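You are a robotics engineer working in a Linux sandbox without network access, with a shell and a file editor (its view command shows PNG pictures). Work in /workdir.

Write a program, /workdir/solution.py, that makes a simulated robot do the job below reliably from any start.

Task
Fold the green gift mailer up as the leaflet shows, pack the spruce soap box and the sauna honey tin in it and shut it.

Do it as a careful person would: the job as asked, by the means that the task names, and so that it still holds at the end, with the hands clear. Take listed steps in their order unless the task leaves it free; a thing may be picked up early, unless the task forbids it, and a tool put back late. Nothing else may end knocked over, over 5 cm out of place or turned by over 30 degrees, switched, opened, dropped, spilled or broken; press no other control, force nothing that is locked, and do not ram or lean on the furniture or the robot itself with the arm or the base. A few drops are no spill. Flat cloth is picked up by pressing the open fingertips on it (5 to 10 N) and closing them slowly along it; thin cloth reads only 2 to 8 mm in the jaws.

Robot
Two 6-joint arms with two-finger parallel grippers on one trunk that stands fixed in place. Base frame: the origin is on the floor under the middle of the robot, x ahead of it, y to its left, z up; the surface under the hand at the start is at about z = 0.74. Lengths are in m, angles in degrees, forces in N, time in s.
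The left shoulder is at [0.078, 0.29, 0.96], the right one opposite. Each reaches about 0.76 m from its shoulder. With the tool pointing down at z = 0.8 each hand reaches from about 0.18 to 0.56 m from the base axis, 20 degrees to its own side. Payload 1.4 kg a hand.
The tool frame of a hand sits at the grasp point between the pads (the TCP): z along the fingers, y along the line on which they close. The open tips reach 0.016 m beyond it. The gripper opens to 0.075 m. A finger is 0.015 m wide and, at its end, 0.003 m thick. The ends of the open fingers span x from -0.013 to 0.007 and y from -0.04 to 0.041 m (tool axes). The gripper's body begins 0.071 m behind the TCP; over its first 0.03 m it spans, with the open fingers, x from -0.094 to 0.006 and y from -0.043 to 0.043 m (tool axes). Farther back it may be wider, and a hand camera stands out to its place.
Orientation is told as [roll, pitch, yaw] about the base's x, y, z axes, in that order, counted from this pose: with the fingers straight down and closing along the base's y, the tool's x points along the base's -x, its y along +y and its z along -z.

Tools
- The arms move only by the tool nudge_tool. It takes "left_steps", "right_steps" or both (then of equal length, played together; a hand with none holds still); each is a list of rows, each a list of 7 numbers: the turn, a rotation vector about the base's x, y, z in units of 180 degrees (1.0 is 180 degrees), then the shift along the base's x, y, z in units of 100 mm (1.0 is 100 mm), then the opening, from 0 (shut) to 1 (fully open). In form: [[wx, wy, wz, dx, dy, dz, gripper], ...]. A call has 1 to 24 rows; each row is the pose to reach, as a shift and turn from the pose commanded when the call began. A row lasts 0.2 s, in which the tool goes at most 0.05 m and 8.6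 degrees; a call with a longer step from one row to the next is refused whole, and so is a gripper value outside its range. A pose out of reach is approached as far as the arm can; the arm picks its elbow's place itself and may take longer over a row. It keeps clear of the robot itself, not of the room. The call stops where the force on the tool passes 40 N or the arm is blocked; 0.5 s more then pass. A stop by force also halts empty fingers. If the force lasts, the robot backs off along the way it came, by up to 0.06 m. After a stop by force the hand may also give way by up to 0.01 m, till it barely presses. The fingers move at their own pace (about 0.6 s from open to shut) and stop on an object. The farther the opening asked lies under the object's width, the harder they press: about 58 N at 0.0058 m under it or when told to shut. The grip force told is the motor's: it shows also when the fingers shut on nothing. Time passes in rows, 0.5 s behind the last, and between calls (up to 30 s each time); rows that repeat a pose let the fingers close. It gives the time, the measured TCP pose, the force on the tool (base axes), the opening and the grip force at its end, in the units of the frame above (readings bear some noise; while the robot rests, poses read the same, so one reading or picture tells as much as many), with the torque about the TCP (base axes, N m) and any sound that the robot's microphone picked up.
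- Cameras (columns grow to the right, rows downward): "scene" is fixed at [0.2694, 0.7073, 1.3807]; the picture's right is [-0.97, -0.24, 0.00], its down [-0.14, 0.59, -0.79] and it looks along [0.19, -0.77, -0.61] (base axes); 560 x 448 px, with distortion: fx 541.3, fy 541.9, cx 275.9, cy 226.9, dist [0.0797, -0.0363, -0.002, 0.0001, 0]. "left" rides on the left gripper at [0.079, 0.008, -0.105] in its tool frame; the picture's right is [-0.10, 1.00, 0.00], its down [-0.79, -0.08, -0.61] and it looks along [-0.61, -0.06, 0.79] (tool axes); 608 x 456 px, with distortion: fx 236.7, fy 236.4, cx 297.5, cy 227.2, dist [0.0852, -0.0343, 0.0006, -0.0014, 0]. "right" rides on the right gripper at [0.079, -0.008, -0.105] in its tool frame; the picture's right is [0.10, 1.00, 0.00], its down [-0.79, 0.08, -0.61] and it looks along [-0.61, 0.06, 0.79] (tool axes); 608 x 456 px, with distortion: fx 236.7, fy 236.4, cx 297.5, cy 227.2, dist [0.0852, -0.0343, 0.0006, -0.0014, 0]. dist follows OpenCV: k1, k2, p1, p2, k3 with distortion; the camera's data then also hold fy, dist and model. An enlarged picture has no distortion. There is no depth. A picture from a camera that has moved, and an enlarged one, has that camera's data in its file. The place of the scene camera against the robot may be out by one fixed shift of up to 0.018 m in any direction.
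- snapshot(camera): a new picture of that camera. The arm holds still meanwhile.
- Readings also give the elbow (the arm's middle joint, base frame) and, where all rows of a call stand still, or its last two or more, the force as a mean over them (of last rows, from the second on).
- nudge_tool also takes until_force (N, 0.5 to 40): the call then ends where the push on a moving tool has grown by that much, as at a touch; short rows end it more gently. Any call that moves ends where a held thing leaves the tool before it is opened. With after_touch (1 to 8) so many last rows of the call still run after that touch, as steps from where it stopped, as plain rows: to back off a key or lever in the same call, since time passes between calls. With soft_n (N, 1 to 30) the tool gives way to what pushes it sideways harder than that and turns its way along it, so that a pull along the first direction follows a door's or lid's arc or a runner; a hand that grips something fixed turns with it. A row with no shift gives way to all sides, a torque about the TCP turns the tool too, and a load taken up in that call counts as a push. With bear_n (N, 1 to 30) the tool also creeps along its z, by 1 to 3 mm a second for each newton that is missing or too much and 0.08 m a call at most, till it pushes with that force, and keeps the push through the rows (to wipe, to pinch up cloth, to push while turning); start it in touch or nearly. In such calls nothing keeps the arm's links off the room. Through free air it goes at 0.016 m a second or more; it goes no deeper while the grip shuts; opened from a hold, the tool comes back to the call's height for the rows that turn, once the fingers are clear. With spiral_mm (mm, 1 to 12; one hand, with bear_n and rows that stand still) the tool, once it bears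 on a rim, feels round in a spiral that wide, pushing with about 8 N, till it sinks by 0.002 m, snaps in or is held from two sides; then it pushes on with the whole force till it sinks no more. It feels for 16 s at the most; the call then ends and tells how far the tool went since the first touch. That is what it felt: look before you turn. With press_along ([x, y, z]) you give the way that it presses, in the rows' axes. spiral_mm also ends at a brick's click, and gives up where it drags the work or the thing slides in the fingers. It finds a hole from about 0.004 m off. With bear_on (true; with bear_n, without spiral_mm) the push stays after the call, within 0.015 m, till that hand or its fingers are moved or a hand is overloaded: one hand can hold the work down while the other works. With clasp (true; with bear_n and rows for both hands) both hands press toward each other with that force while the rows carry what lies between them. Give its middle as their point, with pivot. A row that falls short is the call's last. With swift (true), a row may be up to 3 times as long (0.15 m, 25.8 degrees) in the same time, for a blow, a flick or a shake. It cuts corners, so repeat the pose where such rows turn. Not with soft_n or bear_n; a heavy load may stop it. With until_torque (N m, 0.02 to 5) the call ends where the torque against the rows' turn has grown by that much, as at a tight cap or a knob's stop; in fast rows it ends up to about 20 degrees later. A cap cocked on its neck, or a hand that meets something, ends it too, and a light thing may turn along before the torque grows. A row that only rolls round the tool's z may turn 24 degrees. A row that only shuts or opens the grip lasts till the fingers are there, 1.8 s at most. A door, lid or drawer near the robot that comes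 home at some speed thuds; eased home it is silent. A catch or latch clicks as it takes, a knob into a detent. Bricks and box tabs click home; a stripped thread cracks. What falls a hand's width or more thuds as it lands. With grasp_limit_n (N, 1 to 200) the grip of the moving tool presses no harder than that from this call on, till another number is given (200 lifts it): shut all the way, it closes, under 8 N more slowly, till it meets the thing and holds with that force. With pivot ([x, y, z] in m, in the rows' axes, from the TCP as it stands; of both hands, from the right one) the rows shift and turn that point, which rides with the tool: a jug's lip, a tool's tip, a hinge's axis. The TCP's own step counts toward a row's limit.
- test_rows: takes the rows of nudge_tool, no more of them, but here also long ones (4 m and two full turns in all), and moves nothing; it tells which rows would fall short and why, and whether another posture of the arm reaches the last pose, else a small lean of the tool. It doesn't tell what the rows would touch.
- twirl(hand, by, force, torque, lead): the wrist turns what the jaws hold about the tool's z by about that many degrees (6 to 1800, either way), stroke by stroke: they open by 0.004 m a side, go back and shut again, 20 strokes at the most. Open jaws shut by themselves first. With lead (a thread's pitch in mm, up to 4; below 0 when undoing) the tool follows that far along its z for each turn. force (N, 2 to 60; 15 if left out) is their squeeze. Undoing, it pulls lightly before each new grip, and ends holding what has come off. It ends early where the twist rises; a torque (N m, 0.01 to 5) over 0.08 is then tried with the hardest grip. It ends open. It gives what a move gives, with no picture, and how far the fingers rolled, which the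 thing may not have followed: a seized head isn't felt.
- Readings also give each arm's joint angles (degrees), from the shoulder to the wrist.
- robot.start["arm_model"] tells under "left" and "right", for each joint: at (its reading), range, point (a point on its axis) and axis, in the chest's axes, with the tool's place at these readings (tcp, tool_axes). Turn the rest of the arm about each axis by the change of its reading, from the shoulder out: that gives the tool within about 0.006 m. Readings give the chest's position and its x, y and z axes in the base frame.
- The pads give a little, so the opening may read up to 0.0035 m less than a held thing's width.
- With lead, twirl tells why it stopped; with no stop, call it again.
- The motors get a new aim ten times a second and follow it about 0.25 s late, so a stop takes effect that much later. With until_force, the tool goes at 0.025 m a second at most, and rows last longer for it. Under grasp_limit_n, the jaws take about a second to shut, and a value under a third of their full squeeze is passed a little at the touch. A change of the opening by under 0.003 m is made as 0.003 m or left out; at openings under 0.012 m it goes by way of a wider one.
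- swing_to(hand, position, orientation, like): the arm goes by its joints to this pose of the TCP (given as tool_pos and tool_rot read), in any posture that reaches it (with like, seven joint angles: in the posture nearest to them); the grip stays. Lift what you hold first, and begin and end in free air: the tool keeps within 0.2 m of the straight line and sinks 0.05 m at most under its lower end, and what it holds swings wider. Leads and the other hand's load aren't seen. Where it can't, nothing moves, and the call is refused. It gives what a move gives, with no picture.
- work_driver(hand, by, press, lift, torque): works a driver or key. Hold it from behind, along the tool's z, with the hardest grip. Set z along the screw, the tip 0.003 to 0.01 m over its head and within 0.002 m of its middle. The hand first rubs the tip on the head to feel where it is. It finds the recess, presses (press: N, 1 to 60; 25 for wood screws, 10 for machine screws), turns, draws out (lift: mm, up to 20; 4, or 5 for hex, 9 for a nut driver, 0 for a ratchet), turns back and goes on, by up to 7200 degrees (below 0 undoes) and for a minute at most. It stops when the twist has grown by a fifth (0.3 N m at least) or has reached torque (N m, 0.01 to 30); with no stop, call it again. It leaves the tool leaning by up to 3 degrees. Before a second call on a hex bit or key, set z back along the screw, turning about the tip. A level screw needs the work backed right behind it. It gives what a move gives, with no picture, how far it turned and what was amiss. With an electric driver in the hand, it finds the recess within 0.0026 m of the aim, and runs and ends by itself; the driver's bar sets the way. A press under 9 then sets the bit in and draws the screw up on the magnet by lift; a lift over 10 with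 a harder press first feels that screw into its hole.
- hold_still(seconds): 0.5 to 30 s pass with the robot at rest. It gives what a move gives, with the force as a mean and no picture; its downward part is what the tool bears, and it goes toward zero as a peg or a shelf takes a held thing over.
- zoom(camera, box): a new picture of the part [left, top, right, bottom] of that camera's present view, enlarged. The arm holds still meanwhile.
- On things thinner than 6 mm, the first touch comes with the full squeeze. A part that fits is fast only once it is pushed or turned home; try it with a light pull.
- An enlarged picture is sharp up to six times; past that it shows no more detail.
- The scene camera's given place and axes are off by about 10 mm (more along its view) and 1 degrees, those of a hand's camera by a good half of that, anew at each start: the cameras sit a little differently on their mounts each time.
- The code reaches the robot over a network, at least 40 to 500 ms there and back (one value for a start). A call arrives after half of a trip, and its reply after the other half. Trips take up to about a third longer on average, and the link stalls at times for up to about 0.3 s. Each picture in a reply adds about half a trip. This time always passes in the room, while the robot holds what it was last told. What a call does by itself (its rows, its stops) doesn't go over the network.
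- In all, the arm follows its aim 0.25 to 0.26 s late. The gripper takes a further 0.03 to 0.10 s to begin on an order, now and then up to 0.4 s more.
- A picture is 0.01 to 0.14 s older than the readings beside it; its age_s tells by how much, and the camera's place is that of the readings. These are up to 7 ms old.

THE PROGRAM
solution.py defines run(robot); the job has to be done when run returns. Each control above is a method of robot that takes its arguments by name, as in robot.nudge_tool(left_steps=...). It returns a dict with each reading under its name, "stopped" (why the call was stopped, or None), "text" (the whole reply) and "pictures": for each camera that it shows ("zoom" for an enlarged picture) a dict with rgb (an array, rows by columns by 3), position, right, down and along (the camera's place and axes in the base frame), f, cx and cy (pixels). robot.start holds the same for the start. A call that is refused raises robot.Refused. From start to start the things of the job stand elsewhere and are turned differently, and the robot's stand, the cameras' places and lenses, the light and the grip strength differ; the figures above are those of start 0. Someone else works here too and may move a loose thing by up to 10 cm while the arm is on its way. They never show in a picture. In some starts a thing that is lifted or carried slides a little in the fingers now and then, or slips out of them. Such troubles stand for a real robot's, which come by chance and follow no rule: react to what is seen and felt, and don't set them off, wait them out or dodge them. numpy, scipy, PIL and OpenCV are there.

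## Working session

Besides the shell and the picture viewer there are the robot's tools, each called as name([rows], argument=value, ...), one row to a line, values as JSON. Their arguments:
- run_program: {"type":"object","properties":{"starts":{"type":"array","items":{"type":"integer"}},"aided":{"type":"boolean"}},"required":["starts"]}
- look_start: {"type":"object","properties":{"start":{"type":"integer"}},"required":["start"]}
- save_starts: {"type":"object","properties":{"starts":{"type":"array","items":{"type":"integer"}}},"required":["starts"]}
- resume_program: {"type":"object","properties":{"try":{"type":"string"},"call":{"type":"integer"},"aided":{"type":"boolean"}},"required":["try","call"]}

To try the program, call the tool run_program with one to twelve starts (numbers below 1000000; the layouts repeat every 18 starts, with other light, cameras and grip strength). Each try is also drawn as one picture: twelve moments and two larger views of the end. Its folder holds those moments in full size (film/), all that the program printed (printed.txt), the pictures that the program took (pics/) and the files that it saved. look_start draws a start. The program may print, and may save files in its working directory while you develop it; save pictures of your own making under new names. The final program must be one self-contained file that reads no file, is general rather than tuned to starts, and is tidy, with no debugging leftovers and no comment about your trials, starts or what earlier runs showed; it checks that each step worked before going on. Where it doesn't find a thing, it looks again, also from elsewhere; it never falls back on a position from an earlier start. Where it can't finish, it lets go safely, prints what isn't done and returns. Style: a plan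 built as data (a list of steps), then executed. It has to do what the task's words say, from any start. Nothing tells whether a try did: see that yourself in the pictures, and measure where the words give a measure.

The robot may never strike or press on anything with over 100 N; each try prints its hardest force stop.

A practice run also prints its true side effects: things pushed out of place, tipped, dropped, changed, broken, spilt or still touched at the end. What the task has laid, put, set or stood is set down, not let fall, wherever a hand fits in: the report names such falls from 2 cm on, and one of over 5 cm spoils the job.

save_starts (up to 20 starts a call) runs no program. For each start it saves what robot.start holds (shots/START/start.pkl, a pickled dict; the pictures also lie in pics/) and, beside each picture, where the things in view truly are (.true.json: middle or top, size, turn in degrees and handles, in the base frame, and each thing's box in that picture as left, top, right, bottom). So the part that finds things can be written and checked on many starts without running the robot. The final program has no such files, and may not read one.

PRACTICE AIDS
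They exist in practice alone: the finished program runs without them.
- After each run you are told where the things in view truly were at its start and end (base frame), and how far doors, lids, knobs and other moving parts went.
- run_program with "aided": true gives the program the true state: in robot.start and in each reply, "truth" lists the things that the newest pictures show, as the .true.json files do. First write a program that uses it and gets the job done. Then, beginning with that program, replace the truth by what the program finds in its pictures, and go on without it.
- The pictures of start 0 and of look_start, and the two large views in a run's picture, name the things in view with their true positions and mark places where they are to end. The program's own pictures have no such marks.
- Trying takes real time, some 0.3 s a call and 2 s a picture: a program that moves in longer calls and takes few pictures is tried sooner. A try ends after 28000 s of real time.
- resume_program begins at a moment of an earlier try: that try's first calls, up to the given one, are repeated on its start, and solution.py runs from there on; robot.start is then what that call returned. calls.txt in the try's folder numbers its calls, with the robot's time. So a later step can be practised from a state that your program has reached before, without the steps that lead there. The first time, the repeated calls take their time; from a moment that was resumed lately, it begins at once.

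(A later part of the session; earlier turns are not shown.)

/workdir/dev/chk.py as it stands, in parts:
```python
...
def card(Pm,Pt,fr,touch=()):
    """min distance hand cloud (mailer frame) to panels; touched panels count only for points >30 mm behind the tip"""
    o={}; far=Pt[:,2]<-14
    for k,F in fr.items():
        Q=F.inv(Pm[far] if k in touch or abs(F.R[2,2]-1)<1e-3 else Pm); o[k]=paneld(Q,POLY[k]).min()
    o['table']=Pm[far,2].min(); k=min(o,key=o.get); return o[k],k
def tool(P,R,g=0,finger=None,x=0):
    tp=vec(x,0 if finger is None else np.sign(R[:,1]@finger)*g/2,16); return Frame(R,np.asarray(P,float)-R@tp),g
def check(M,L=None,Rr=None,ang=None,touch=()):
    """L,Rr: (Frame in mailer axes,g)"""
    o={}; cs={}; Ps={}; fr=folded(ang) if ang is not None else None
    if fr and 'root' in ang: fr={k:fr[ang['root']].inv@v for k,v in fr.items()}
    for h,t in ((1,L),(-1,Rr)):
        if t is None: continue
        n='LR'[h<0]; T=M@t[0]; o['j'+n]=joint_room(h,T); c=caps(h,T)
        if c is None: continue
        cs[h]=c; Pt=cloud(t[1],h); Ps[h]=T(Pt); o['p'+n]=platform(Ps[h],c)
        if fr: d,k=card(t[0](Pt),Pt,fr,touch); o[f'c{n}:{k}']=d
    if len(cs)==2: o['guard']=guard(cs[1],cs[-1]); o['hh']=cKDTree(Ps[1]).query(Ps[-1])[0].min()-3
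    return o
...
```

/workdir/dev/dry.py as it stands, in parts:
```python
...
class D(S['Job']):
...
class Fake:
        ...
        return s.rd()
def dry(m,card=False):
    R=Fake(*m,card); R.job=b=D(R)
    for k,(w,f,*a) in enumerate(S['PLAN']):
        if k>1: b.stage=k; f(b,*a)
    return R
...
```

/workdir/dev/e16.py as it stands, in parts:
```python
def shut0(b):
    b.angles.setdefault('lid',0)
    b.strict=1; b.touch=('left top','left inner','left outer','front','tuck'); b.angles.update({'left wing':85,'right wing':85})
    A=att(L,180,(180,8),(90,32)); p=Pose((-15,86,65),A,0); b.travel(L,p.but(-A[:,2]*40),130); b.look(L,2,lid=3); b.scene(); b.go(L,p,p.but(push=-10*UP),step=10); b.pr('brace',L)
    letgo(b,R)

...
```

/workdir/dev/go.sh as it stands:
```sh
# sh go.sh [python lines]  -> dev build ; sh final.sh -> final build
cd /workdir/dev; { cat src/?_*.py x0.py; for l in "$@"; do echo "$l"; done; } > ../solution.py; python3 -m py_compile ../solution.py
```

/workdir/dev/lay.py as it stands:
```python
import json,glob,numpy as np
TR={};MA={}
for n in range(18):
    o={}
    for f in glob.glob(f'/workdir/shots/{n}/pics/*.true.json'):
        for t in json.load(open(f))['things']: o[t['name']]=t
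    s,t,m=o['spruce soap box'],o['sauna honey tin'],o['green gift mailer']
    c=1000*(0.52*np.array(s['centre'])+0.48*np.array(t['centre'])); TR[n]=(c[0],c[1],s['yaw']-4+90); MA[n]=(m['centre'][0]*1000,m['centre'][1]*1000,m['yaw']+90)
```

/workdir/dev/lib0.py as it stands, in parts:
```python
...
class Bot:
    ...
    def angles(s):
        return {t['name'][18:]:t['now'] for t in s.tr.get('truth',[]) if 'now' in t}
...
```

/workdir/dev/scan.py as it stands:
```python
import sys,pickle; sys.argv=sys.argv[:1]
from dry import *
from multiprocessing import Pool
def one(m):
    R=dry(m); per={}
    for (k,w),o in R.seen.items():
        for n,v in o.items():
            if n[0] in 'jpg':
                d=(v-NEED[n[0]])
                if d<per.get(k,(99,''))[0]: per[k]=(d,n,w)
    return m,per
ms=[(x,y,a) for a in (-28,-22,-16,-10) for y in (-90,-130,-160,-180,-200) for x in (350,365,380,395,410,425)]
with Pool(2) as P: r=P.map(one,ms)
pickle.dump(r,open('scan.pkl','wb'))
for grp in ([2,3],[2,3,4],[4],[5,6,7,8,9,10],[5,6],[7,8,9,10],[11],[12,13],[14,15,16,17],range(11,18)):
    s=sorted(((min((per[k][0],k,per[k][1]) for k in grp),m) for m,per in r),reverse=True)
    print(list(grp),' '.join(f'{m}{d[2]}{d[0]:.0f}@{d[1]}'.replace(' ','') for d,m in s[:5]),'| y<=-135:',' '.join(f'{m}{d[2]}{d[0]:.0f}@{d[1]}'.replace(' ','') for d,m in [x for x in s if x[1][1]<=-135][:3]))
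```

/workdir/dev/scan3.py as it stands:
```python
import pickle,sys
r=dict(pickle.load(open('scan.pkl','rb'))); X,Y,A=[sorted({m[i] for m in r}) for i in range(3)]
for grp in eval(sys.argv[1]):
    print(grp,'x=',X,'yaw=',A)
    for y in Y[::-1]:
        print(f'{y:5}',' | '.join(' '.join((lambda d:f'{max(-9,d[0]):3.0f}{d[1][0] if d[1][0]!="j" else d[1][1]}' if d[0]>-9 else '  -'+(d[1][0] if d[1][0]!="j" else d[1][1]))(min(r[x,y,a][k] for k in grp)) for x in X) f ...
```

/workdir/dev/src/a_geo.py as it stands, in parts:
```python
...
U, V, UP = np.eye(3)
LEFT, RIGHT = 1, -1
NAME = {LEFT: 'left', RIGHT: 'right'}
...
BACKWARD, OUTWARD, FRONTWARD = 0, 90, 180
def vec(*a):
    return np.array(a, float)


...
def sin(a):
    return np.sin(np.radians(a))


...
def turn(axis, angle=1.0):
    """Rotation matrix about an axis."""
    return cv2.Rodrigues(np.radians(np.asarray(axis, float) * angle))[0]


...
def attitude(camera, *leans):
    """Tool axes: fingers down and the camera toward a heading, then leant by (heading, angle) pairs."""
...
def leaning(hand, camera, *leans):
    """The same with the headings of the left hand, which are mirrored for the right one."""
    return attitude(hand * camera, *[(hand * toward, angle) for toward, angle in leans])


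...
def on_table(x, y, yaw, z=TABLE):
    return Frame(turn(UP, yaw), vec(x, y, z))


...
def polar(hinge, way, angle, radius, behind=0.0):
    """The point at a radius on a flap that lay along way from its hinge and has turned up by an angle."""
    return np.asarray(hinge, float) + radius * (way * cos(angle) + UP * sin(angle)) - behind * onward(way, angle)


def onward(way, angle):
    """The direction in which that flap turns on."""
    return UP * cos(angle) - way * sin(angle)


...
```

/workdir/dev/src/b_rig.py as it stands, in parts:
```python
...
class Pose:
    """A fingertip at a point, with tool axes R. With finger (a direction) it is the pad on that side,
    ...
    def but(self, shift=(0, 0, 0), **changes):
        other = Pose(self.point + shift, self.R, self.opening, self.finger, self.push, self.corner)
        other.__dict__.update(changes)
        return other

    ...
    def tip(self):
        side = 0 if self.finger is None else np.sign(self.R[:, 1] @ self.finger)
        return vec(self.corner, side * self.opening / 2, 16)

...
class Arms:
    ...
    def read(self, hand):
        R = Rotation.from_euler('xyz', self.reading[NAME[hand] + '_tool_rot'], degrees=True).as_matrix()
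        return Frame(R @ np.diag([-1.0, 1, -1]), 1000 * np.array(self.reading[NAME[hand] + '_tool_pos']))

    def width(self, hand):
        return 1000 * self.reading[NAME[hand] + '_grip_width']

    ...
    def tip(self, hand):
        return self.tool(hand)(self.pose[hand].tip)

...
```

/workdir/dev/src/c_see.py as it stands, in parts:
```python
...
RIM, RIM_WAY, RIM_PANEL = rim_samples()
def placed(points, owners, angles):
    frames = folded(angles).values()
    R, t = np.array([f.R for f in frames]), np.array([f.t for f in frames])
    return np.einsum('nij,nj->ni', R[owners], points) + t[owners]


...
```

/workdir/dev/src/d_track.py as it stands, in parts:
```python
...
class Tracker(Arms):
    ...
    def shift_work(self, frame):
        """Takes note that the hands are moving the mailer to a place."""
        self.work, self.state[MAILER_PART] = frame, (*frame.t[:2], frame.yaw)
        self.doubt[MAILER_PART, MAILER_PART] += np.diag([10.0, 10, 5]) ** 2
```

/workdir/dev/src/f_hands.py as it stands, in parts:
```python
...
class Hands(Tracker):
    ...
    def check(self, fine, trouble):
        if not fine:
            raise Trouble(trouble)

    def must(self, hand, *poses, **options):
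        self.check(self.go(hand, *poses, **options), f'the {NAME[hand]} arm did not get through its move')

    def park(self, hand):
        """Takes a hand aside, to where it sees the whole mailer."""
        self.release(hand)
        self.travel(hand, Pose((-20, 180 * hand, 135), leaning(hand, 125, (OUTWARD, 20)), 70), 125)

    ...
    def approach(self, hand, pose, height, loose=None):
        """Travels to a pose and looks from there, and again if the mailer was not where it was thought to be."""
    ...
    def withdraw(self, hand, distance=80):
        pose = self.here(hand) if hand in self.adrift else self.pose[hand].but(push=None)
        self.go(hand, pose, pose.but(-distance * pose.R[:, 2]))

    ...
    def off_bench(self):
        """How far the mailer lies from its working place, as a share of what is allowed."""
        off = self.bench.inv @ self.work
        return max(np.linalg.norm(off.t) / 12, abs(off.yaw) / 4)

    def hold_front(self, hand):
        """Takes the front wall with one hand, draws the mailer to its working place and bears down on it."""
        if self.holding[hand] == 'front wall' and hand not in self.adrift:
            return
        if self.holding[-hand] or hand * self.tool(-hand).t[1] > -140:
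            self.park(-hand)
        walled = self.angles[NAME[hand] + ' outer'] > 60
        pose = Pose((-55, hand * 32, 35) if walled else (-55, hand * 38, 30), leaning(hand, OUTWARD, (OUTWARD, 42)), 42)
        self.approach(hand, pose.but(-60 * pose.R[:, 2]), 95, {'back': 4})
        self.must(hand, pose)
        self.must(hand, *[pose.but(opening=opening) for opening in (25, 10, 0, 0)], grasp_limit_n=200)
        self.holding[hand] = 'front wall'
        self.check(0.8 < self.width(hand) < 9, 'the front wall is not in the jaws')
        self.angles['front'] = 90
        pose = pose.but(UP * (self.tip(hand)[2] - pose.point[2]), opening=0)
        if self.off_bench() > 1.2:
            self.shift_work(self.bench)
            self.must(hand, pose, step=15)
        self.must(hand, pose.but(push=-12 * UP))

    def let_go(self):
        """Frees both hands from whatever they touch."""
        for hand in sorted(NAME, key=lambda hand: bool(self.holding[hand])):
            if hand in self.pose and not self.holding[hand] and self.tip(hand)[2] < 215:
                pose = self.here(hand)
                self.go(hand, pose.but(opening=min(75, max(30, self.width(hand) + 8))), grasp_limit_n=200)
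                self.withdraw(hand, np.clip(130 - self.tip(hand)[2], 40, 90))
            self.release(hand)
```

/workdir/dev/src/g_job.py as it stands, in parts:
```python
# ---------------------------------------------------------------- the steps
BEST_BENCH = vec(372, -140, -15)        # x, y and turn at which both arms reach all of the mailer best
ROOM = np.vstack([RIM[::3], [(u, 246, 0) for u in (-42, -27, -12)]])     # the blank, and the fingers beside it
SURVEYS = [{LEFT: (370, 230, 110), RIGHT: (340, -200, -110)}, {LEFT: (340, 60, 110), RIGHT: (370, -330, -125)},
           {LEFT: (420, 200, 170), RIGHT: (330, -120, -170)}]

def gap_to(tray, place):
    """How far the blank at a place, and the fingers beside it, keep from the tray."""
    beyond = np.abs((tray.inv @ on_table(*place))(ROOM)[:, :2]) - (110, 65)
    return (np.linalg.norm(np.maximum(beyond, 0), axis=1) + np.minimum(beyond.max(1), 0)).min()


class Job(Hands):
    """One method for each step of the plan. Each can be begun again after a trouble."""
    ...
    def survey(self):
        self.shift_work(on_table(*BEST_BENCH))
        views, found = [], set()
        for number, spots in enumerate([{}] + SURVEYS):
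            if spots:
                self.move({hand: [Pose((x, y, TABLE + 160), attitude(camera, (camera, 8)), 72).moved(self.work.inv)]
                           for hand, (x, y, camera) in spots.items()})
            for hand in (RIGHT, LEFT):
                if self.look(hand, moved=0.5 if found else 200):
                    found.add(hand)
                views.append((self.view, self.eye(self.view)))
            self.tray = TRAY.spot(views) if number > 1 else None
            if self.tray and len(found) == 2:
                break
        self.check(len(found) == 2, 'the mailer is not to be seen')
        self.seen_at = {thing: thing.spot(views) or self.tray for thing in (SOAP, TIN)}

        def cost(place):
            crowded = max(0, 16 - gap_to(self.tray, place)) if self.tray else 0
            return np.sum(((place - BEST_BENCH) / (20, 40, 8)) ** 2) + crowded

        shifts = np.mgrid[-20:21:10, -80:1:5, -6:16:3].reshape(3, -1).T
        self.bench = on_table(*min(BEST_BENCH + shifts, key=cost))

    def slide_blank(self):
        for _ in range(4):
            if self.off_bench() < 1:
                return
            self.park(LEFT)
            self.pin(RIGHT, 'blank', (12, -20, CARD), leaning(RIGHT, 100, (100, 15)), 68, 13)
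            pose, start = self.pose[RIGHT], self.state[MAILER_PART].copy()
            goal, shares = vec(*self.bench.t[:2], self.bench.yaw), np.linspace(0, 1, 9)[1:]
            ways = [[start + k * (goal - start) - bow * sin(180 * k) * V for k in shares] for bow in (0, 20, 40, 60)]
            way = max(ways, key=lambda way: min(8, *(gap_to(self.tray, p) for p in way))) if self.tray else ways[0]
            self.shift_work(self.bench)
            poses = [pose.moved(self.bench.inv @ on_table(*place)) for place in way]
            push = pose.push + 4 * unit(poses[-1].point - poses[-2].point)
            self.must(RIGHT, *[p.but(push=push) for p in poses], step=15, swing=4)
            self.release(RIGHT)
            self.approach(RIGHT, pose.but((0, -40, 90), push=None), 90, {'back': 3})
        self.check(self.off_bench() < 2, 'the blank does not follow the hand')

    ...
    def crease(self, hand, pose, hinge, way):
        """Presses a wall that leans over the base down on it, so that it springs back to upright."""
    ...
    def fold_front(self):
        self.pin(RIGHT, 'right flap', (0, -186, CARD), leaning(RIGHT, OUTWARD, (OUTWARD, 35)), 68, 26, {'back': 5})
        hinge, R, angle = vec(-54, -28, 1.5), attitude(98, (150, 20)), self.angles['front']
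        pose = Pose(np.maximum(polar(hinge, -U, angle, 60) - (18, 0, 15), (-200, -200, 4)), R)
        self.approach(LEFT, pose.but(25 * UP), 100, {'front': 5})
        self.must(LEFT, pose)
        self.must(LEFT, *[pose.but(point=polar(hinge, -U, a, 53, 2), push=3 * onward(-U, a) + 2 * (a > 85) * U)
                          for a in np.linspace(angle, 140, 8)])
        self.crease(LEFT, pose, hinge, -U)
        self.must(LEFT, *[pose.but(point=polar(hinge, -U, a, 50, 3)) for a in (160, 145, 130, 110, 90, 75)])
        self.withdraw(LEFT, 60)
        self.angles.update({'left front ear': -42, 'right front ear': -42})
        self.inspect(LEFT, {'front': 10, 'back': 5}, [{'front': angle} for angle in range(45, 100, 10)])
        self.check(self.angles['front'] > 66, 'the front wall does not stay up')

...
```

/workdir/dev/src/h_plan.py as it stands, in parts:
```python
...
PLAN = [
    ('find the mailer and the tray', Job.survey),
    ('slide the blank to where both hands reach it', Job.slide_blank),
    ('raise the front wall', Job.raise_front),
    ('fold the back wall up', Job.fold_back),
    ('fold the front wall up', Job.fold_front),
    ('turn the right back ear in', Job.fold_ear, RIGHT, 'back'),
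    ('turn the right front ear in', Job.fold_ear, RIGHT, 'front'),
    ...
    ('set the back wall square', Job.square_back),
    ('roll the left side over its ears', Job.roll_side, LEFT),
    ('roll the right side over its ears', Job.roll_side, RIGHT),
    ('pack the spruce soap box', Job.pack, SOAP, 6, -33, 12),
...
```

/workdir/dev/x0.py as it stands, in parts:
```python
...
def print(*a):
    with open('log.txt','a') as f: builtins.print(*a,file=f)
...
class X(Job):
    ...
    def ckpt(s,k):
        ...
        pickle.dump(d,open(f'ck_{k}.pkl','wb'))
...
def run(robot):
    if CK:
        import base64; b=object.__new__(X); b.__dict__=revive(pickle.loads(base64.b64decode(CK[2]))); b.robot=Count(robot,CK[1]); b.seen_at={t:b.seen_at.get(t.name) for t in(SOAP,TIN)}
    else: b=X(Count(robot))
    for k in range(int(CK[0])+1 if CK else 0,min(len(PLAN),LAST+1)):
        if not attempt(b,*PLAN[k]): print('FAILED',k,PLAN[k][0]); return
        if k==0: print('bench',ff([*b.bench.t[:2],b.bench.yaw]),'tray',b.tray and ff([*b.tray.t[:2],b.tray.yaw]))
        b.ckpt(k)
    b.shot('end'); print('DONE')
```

```bash
cd /workdir/dev; python3 dry.py 375 -182 -23 3 | grep -E '^[234] '; cat src/?_*.py | sed -n '927,948p' | cut -c1-150;  python3 dry.py 392 -182 -19 3 | grep -E '^[4] '
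```

```text
2 raise_front:934 jL=7 jload=7
2 raise_front:943 jL=-99 jload=-99
2 raise_front:944 jL=-2
3 fold_back:985 jR=8
4 fold_front:997 pL=16
4 fold_front:998 jL=9 jload=9
4 crease:963<fold_front:1000 jL=-1 jload=1
4 fold_front:1001 jL=4
        self.must(LEFT, edge.but((-6, 0, -1)), step=8)
        for _ in range(5):
            self.must(LEFT, edge.but(-depth * UP, push=push * U), step=8)
            if self.grip(LEFT) > 2.7 and self.force(LEFT)[2] > 2:
                break
            push += np.clip(6.6 - 2 * self.grip(LEFT), 0, 3)
            depth += np.clip((6 - self.force(LEFT)[2]) / 3, -1, 2)
        self.must(LEFT, *[edge.but(point=polar(hinge, -U, a, 168), push=polar((0, 0, 0), -U, a, 2 - push, -1.5))
                          for a in (1, 2, 4, 8, 16, 24, 32, 40, 46, 52)])
        self.check(self.grip(LEFT) > 1, 'the front edge slipped off the finger')
        self.must(LEFT, *[edge.but(point=polar(hinge, -U, *at)) for at in ((48, 160), (40, 163), (30, 168), (20, 178))],
                  edge.but((-8, 0, 30), opening=66))

        R = turn(-U, 18) @ R
        for angle, opening in ((25, 66), (40, 66), (55, 40), (72, 40)):
            pose = Pose(polar(hinge, -U, angle, 168) + 22 * R[:, 2], R, opening, -U)
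            self.must(LEFT, pose.but(push=3 * U))
        self.must(LEFT, *[pose.but(opening=opening) for opening in (30, 20, 10, 0, 0)])
        self.check(self.width(LEFT) > 0.8, 'the front wall is not in the jaws')
        self.park(RIGHT)
        self.must(LEFT, *[Pose(polar(hinge, -U, a, 108) + 36 * UP, attitude(OUTWARD, (FRONTWARD, lean), (OUTWARD, 18)))
                          for a, lean in ((50, 8), (25, 4), (10, 0), (0, 0))])
4 fold_front:998 jL=-99 jload=-99
4 crease:963<fold_front:1000 jL=-99 jload=-99
4 fold_front:1001 jL=-99
```

```bash
cd /workdir/dev; python3 - <<'E'
import re
p='src/g_job.py'; s=open(p).read()
s=s.replace("R = turn(-U, 18) @ R","R = attitude(OUTWARD, (FRONTWARD, 18), (OUTWARD, 16))").replace("(OUTWARD, 18)))\n                          for a, lean in ((50, 8), (25, 4), (10, 0), (0, 0))","(OUTWARD, 16)))\n                          for a, lean in ((50, 12), (25, 5), (10, 0), (0, 0))")
a=s.index("        hinge, R, angle = vec(-54, -28, 1.5)"); b=s.index("        self.withdraw(LEFT, 60)\n        self.angles.update({'left front ear'")
s=s[:a]+'''        hinge, first = vec(-54, -28, 1.5), self.angles['front']

        def at(angle, radius, behind=2, push=None):
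            R = attitude(98, (150, np.interp(angle, (45, 130), (15, 30))))
            return Pose(polar(hinge, -U, angle, radius, behind), R, push=push)

        pose = at(first, 60, 0).but((-18, 0, -min(15, 60 * sin(first) - 3)))
        self.approach(LEFT, pose.but(25 * UP), 100, {'front': 5})
        self.must(LEFT, pose)
        self.must(LEFT, *[at(a, 53, push=3 * onward(-U, a) + 2 * (a > 85) * U) for a in np.linspace(first, 140, 8)])
        self.crease(LEFT, self.pose[LEFT], hinge, -U)
        self.must(LEFT, *[at(a, 50, 3) for a in (160, 145, 130, 110, 90, 75)])
'''+s[b:]
open(p,'w').write(s)
E
sed -i 's/^ms=.*/ms=[(x,y,a) for a in (-28,-22,-16,-10) for y in (-90,-130,-160,-180,-200) for x in (350,365,380,395,410)]/' scan.py
sed -i 's/def dry(m,card=False):/def dry(m,card=False,steps=range(2,18)):/; s/if k>1: b.stage/if k in steps: b.stage/' dry.py; sed -i 's/R=dry(m);/R=dry(m,steps=eval(os.environ.get("ST","range(2,18)")));/; /^for grp/,$d' scan.py
ST='[2,3,4]' python3 scan.py >/dev/null; python3 scan3.py '[[2],[4],[2,3,4]]'
```

```text
[2] x= [350, 365, 380, 395, 410] yaw= [-28, -22, -16, -10]
  -90  12p  22L  22L  22L  22L |   8p  22L  22L  22L  22L |   6p  20g  19g  19g  20g |   6p   4g   3g   2g   2g
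 -130  12p  22L  21L  19L  17L |   8p  20L  19L  17L  15L |   6p   7g   5g   5g   5g |  -3g  -7g   -g   -g   -g
 -160  12p  16L  14L  10l  -1L |   8p  11g  11g   9L   1L |   1g  -2g  -4g  -6g  -6g |  -8g   -g   -g   -g   -L
 -180  12p  10L   4L   -L   -L |   7g   5g  -1L   -L   -L |  -3g  -7g   -L   -L   -L |   -g   -g   -L   -L   -L
 -200   0L   -L   -L   -L   -L |  -8L   -L   -L   -L   -L |   -L   -L   -L   -L   -L |   -L   -L   -L   -L   -L
[4] x= [350, 365, 380, 395, 410] yaw= [-28, -22, -16, -10]
  -90   -p  -6p   4L   0L  -7L |   -p  -3p  12p   9L   5L |   -p   3p  18p  16L  13L |  -4p  11p  19R  20R  20L
 -130   -p  -6p   1L  -7L   -L |   -p  -3p  10L   6L   1L |   -p   3p  16R  15L  11L |  -4p   8R  10R  11R  12R
 -160   -p  -6p  -6L   -L   -L |   -p  -3p   7L   3L  -8L |   -p   3p   9R  10R   9L |  -4p   2R   3R   5R   6R
 -180   -p  -7p   -L   -L   -L |   -p  -3p   5L  -2L   -L |   -p   3R   4R   6R   6L |  -4R  -2R  -1R  -4L   -L
 -200   -p   -L   -L   -L   -L |   -p  -3p  -0L   -L   -L |   -p  -1R   0L  -8L   -L |   -L   -L   -L   -L   -L
[2, 3, 4] x= [350, 365, 380, 395, 410] yaw= [-28, -22, -16, -10]
  -90   -p  -6p   4L   0L  -7L |   -p  -3p  11R   9R   -R |   -p   3p   0R   -R   -R |  -4p   -R   -R   -R   -R
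 -130   -p  -6p   1L  -7L   -L |   -p  -3p   7R   6R   -R |   -p   3R  -1R   -R   -R |  -4p   -R   -R   -R   -R
 -160   -p  -6p  -6L   -L   -L |   -p  -3p   3R   1R   -R |   -p  -2g  -7R   -R   -R |  -8g   -R   -R   -R   -L
 -180   -p  -7p   -L   -L   -L |   -p  -3p  -1L   -L   -L |   -p  -7g   -R   -L   -L |   -g   -R   -L   -L   -L
 -200   -p   -L   -L   -L   -L |   -p   -L   -L   -L   -L |   -L   -L   -L   -L   -L |   -L   -L   -L   -L   -L
```

```bash
cd /workdir/dev; python3 - <<'E'
import re
p='src/g_job.py'; s=open(p).read()
a=s.index("BEST_BENCH = "); b=s.index("SURVEYS =")
s=s[:a]+s[b:]
s=s.replace('''def gap_to(tray, place):
    """How far the blank at a place, and the fingers beside it, keep from the tray."""
    beyond = np.abs((tray.inv @ on_table(*place))(ROOM)[:, :2]) - (110, 65)
    return (np.linalg.norm(np.maximum(beyond, 0), axis=1) + np.minimum(beyond.max(1), 0)).min()


''','')
s=s.replace("self.shift_work(on_table(*BEST_BENCH))","self.shift_work(on_table(340, -140, 0))")
a=s.index("        def cost(place):"); b=s.index("    def slide_blank")
s=s[:a]+'''    def gap(self, place, fingers=()):
        """How far the mailer at a place, and fingers beside it, keep from the tray."""
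        if not self.tray:
            return np.inf
        rim = np.vstack([placed(RIM, RIM_PANEL, self.angles), *fingers])
        beyond = np.abs((self.tray.inv @ on_table(*place))(rim[rim[:, 2] < 35])[:, :2]) - (110, 65)
        return (np.linalg.norm(np.maximum(beyond, 0), axis=1) + np.minimum(beyond.max(1), 0)).min()

    def choose_bench(self, best, *fingers):
        """Sets the working place: near the one where the arms reach the next steps best, and clear of the tray."""
        def cost(shift):
            return np.sum((shift / (7, 35, 2.5)) ** 2) + max(0, 14 - self.gap(best + shift, fingers)) ** 2 / 20

        self.bench = on_table(*(best + min(np.mgrid[-14:8:7, -120:1:5, -2:5:2].reshape(3, -1).T, key=cost)))

'''+s[b:]
s=s.replace("way = max(ways, key=lambda way: min(8, *(gap_to(self.tray, p) for p in way))) if self.tray else ways[0]","way = max(ways, key=lambda way: min(8, *map(self.gap, way)))")
open(p,'w').write(s)

p='src/f_hands.py'; s=open(p).read()
a=s.index("    def hold_front"); b=s.index("    def let_go")
s=s[:a]+'''    def take_front(self, hand):
        if self.holding[-hand] or hand * self.tool(-hand).t[1] > -140:
            self.park(-hand)
        walled = self.angles[NAME[hand] + ' outer'] > 60
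        pose = Pose((-55, hand * 32, 35) if walled else (-55, hand * 38, 30), leaning(hand, OUTWARD, (OUTWARD, 42)), 42)
        self.approach(hand, pose.but(-60 * pose.R[:, 2]), 95, {'back': 4})
        self.must(hand, pose)
        self.must(hand, *[pose.but(opening=opening) for opening in (25, 10, 0, 0)], grasp_limit_n=200)
        self.holding[hand] = 'front wall'
        self.check(0.8 < self.width(hand) < 9, 'the front wall is not in the jaws')
        self.angles['front'] = 90
        self.pose[hand] = pose.but(UP * (self.tip(hand)[2] - pose.point[2]), opening=0)

    def hold_front(self, hand):
        """Takes the front wall with one hand, draws the mailer to its working place and bears down on it."""
        if self.holding[hand] != 'front wall' or hand in self.adrift:
            self.take_front(hand)
        if self.off_bench() > 1.2:
            if self.tip(-hand)[2] < 110:
                self.park(-hand)
            self.shift_work(self.bench)
            self.must(hand, self.pose[hand].but(push=None), step=15)
        if self.pose[hand].push is None:
            self.must(hand, self.pose[hand].but(push=-12 * UP))

'''+s[b:]
open(p,'w').write(s)

p='src/h_plan.py'; s=open(p).read()
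s=s.replace("    ('slide the blank to where both hands reach it', Job.slide_blank),","    ('choose a place for folding the walls', Job.choose_bench, (376, -105, -22)),\n    ('slide the blank there', Job.slide_blank),")
s=s.replace("    ('turn the right back ear in'","    ('choose a place for folding the ears', Job.choose_bench, (405, -105, -13)),\n    ('turn the right back ear in'")
s=s.replace("    ('roll the left side","    ('choose a place for rolling the left side', Job.choose_bench, (400, -105, -13), (-42, 246, 0), (-12, 246, 0)),\n    ('roll the left side")
s=s.replace("    ('roll the right side","    ('choose a place for the rest', Job.choose_bench, (396, -95, -9)),\n    ('roll the right side")
open(p,'w').write(s)

p='x0.py'; s=open(p).read()
s=s.replace("if k==0: print('bench'","if PLAN[k][1] is Job.choose_bench: print('bench'")
s=s.replace("        b.ckpt(k)\n","        else: b.ckpt(k)\n")
open(p,'w').write(s)
p='dry.py'; s=open(p).read()
s=s.replace("for k,(w,f,*a) in enumerate(S['PLAN']):","for k,(w,f,*a) in enumerate(p for p in S['PLAN'] if p[1] is not S['Job'].choose_bench):")
open(p,'w').write(s)
p='chk.py'; s=open(p).read()
s=s.replace("        if fr: d,k=card(","        Q=t[0](Pt); Q=Q[Q[:,1]>226]\n        if len(Q): o['t'+n]=Q[:,2].min()\n        if fr: d,k=card(").replace("NEED={","NEED={'t':32,")
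open(p,'w').write(s)
E
python3 dry.py 400 -150 -14 | grep tL | grep -v '^1[23]'; cat > t.py <<'E'
import sys,time; sys.argv=sys.argv[:1]
from dry import *
from lay import TR
for n,t in TR.items():
    b=D(Fake(370,-100,0)); b.tray=S['on_table'](*t); o=f'{n}:'; t0=time.time()
    for i,p in enumerate(p for p in S['PLAN'] if p[1] is S['Job'].choose_bench):
        if i==1: b.angles.update(back=90,front=90)
        if i==3: b.angles.update({'left outer':90,'left top':90,'left inner':90})
        p[1](b,*p[2:]); m=np.r_[b.bench.t[:2],b.bench.yaw]; o+=f' {m.round()} gap {b.gap(m,p[3:]):.0f}'
    print(o.replace('.',''),round(time.time()-t0,1))
for k,p in enumerate(S['PLAN']): print(k,p[0][:22],end='; ')
E
python3 t.py
```

```text
7 fold_ear:1037 tL=32
7 fold_ear:1038 tL=19
7 fold_ear:1039 tL=16
7 withdraw:796<fold_ear:1040 tL=16
10 approach:786<lift_inner:1069<roll_side:1151 tL=26
10 lift_inner:1080<roll_side:1151 tL=-4
10 lift_inner:1081<roll_side:1151 tL=-1
10 lift_inner:1083<roll_side:1151 tL=19
10 lift_inner:1084<roll_side:1151 tL=24
10 stand_outer:1098<roll_side:1152 tL=4
10 stand_outer:1099<roll_side:1152 tL=23
10 stand_outer:1100<roll_side:1152 tL=28
0: [ 376 -105  -22] gap 55 [ 405 -105  -13] gap 50 [ 400 -105  -13] gap 25 [396 -95  -9] gap 91 0.9
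1: [ 376 -170  -22] gap 11 [ 405 -175  -13] gap 12 [ 400 -205  -13] gap 12 [ 396 -100   -9] gap 13 0.9
2: [ 376 -155  -22] gap 13 [ 405 -160  -13] gap 13 [ 400 -175  -13] gap 11 [396 -95  -9] gap 58 0.9
3: [ 376 -160  -24] gap 13 [ 412 -160  -15] gap 13 [ 407 -175  -15] gap 11 [396 -95  -9] gap 28 0.9
4: [ 376 -170  -22] gap 13 [ 405 -175  -13] gap 12 [ 400 -205  -13] gap 14 [396 -95  -9] gap 20 0.9
5: [ 376 -105  -22] gap 56 [ 405 -105  -13] gap 51 [ 400 -105  -13] gap 27 [396 -95  -9] gap 117 0.9
6: [ 376 -105  -22] gap 85 [ 405 -105  -13] gap 80 [ 400 -105  -13] gap 53 [396 -95  -9] gap 128 0.9
7: [ 376 -105  -22] gap 102 [ 405 -105  -13] gap 98 [ 400 -105  -13] gap 69 [396 -95  -9] gap 160 0.9
8: [ 376 -105  -22] gap 34 [ 405 -105  -13] gap 47 [ 400 -105  -13] gap 31 [396 -95  -9] gap 61 0.9
9: [ 376 -165  -22] gap 15 [ 405 -165  -13] gap 11 [ 400 -195  -13] gap 14 [396 -95  -9] gap 25 0.9
10: [ 376 -130  -22] gap 15 [ 405 -135  -13] gap 15 [ 400 -150  -15] gap 13 [396 -95  -9] gap 68 0.9
11: [ 376 -105  -22] gap 39 [ 405 -105  -13] gap 34 [ 400 -110  -13] gap 16 [396 -95  -9] gap 66 0.9
12: [ 376 -105  -22] gap 175 [ 405 -105  -13] gap 163 [ 400 -105  -13] gap 150 [396 -95  -9] gap 232 0.9
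13: [ 376 -125  -22] gap 14 [ 405 -130  -13] gap 15 [ 400 -160  -13] gap 16 [396 -95  -9] gap 62 0.9
14: [ 376 -105  -22] gap 25 [ 405 -105  -13] gap 22 [ 400 -125  -13] gap 13 [396 -95  -9] gap 98 0.9
15: [ 376 -105  -22] gap 38 [ 405 -105  -13] gap 34 [ 400 -115  -13] gap 15 [396 -95  -9] gap 95 0.9
16: [ 376 -105  -22] gap 53 [ 405 -105  -13] gap 49 [ 400 -105  -13] gap 22 [396 -95  -9] gap 129 0.9
17: [ 376 -180  -22] gap 12 [ 405 -195  -13] gap 13 [ 400 -210  -13] gap 12 [ 396 -110   -9] gap 15 0.9
0 find the mailer and th; 1 choose a place for fol; 2 slide the blank there; 3 raise the front wall; 4 fold the back wall up; 5 fold the front wall up; 6 choose a place for fol; 7 turn the right back ea; 8 turn the right front e; 9 turn the left back ear; 10 turn the left front ea; 11 set the back wall squa; 12 choose a place for rol; 13 roll the left side ove; 14 choose a place for the; 15 roll the right side ov; 16 pack the spruce soap b; 17 pack the sauna honey t; 18 fold the right wing of; 19 fold the left wing of ; 20 fold the tuck flap; 21 shut the lid; 
```

```bash
cd /workdir/dev; sed -i 's/Q\[:,1\]>226/Q[:,1]>250/' chk.py; python3 dry.py 400 -150 -14 | grep tL | grep -v '^1[23]'; sh go.sh
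```

```text
7 fold_ear:1038 tL=25
7 fold_ear:1039 tL=30
7 withdraw:796<fold_ear:1040 tL=30
10 stand_outer:1098<roll_side:1152 tL=18
10 stand_outer:1099<roll_side:1152 tL=27
```

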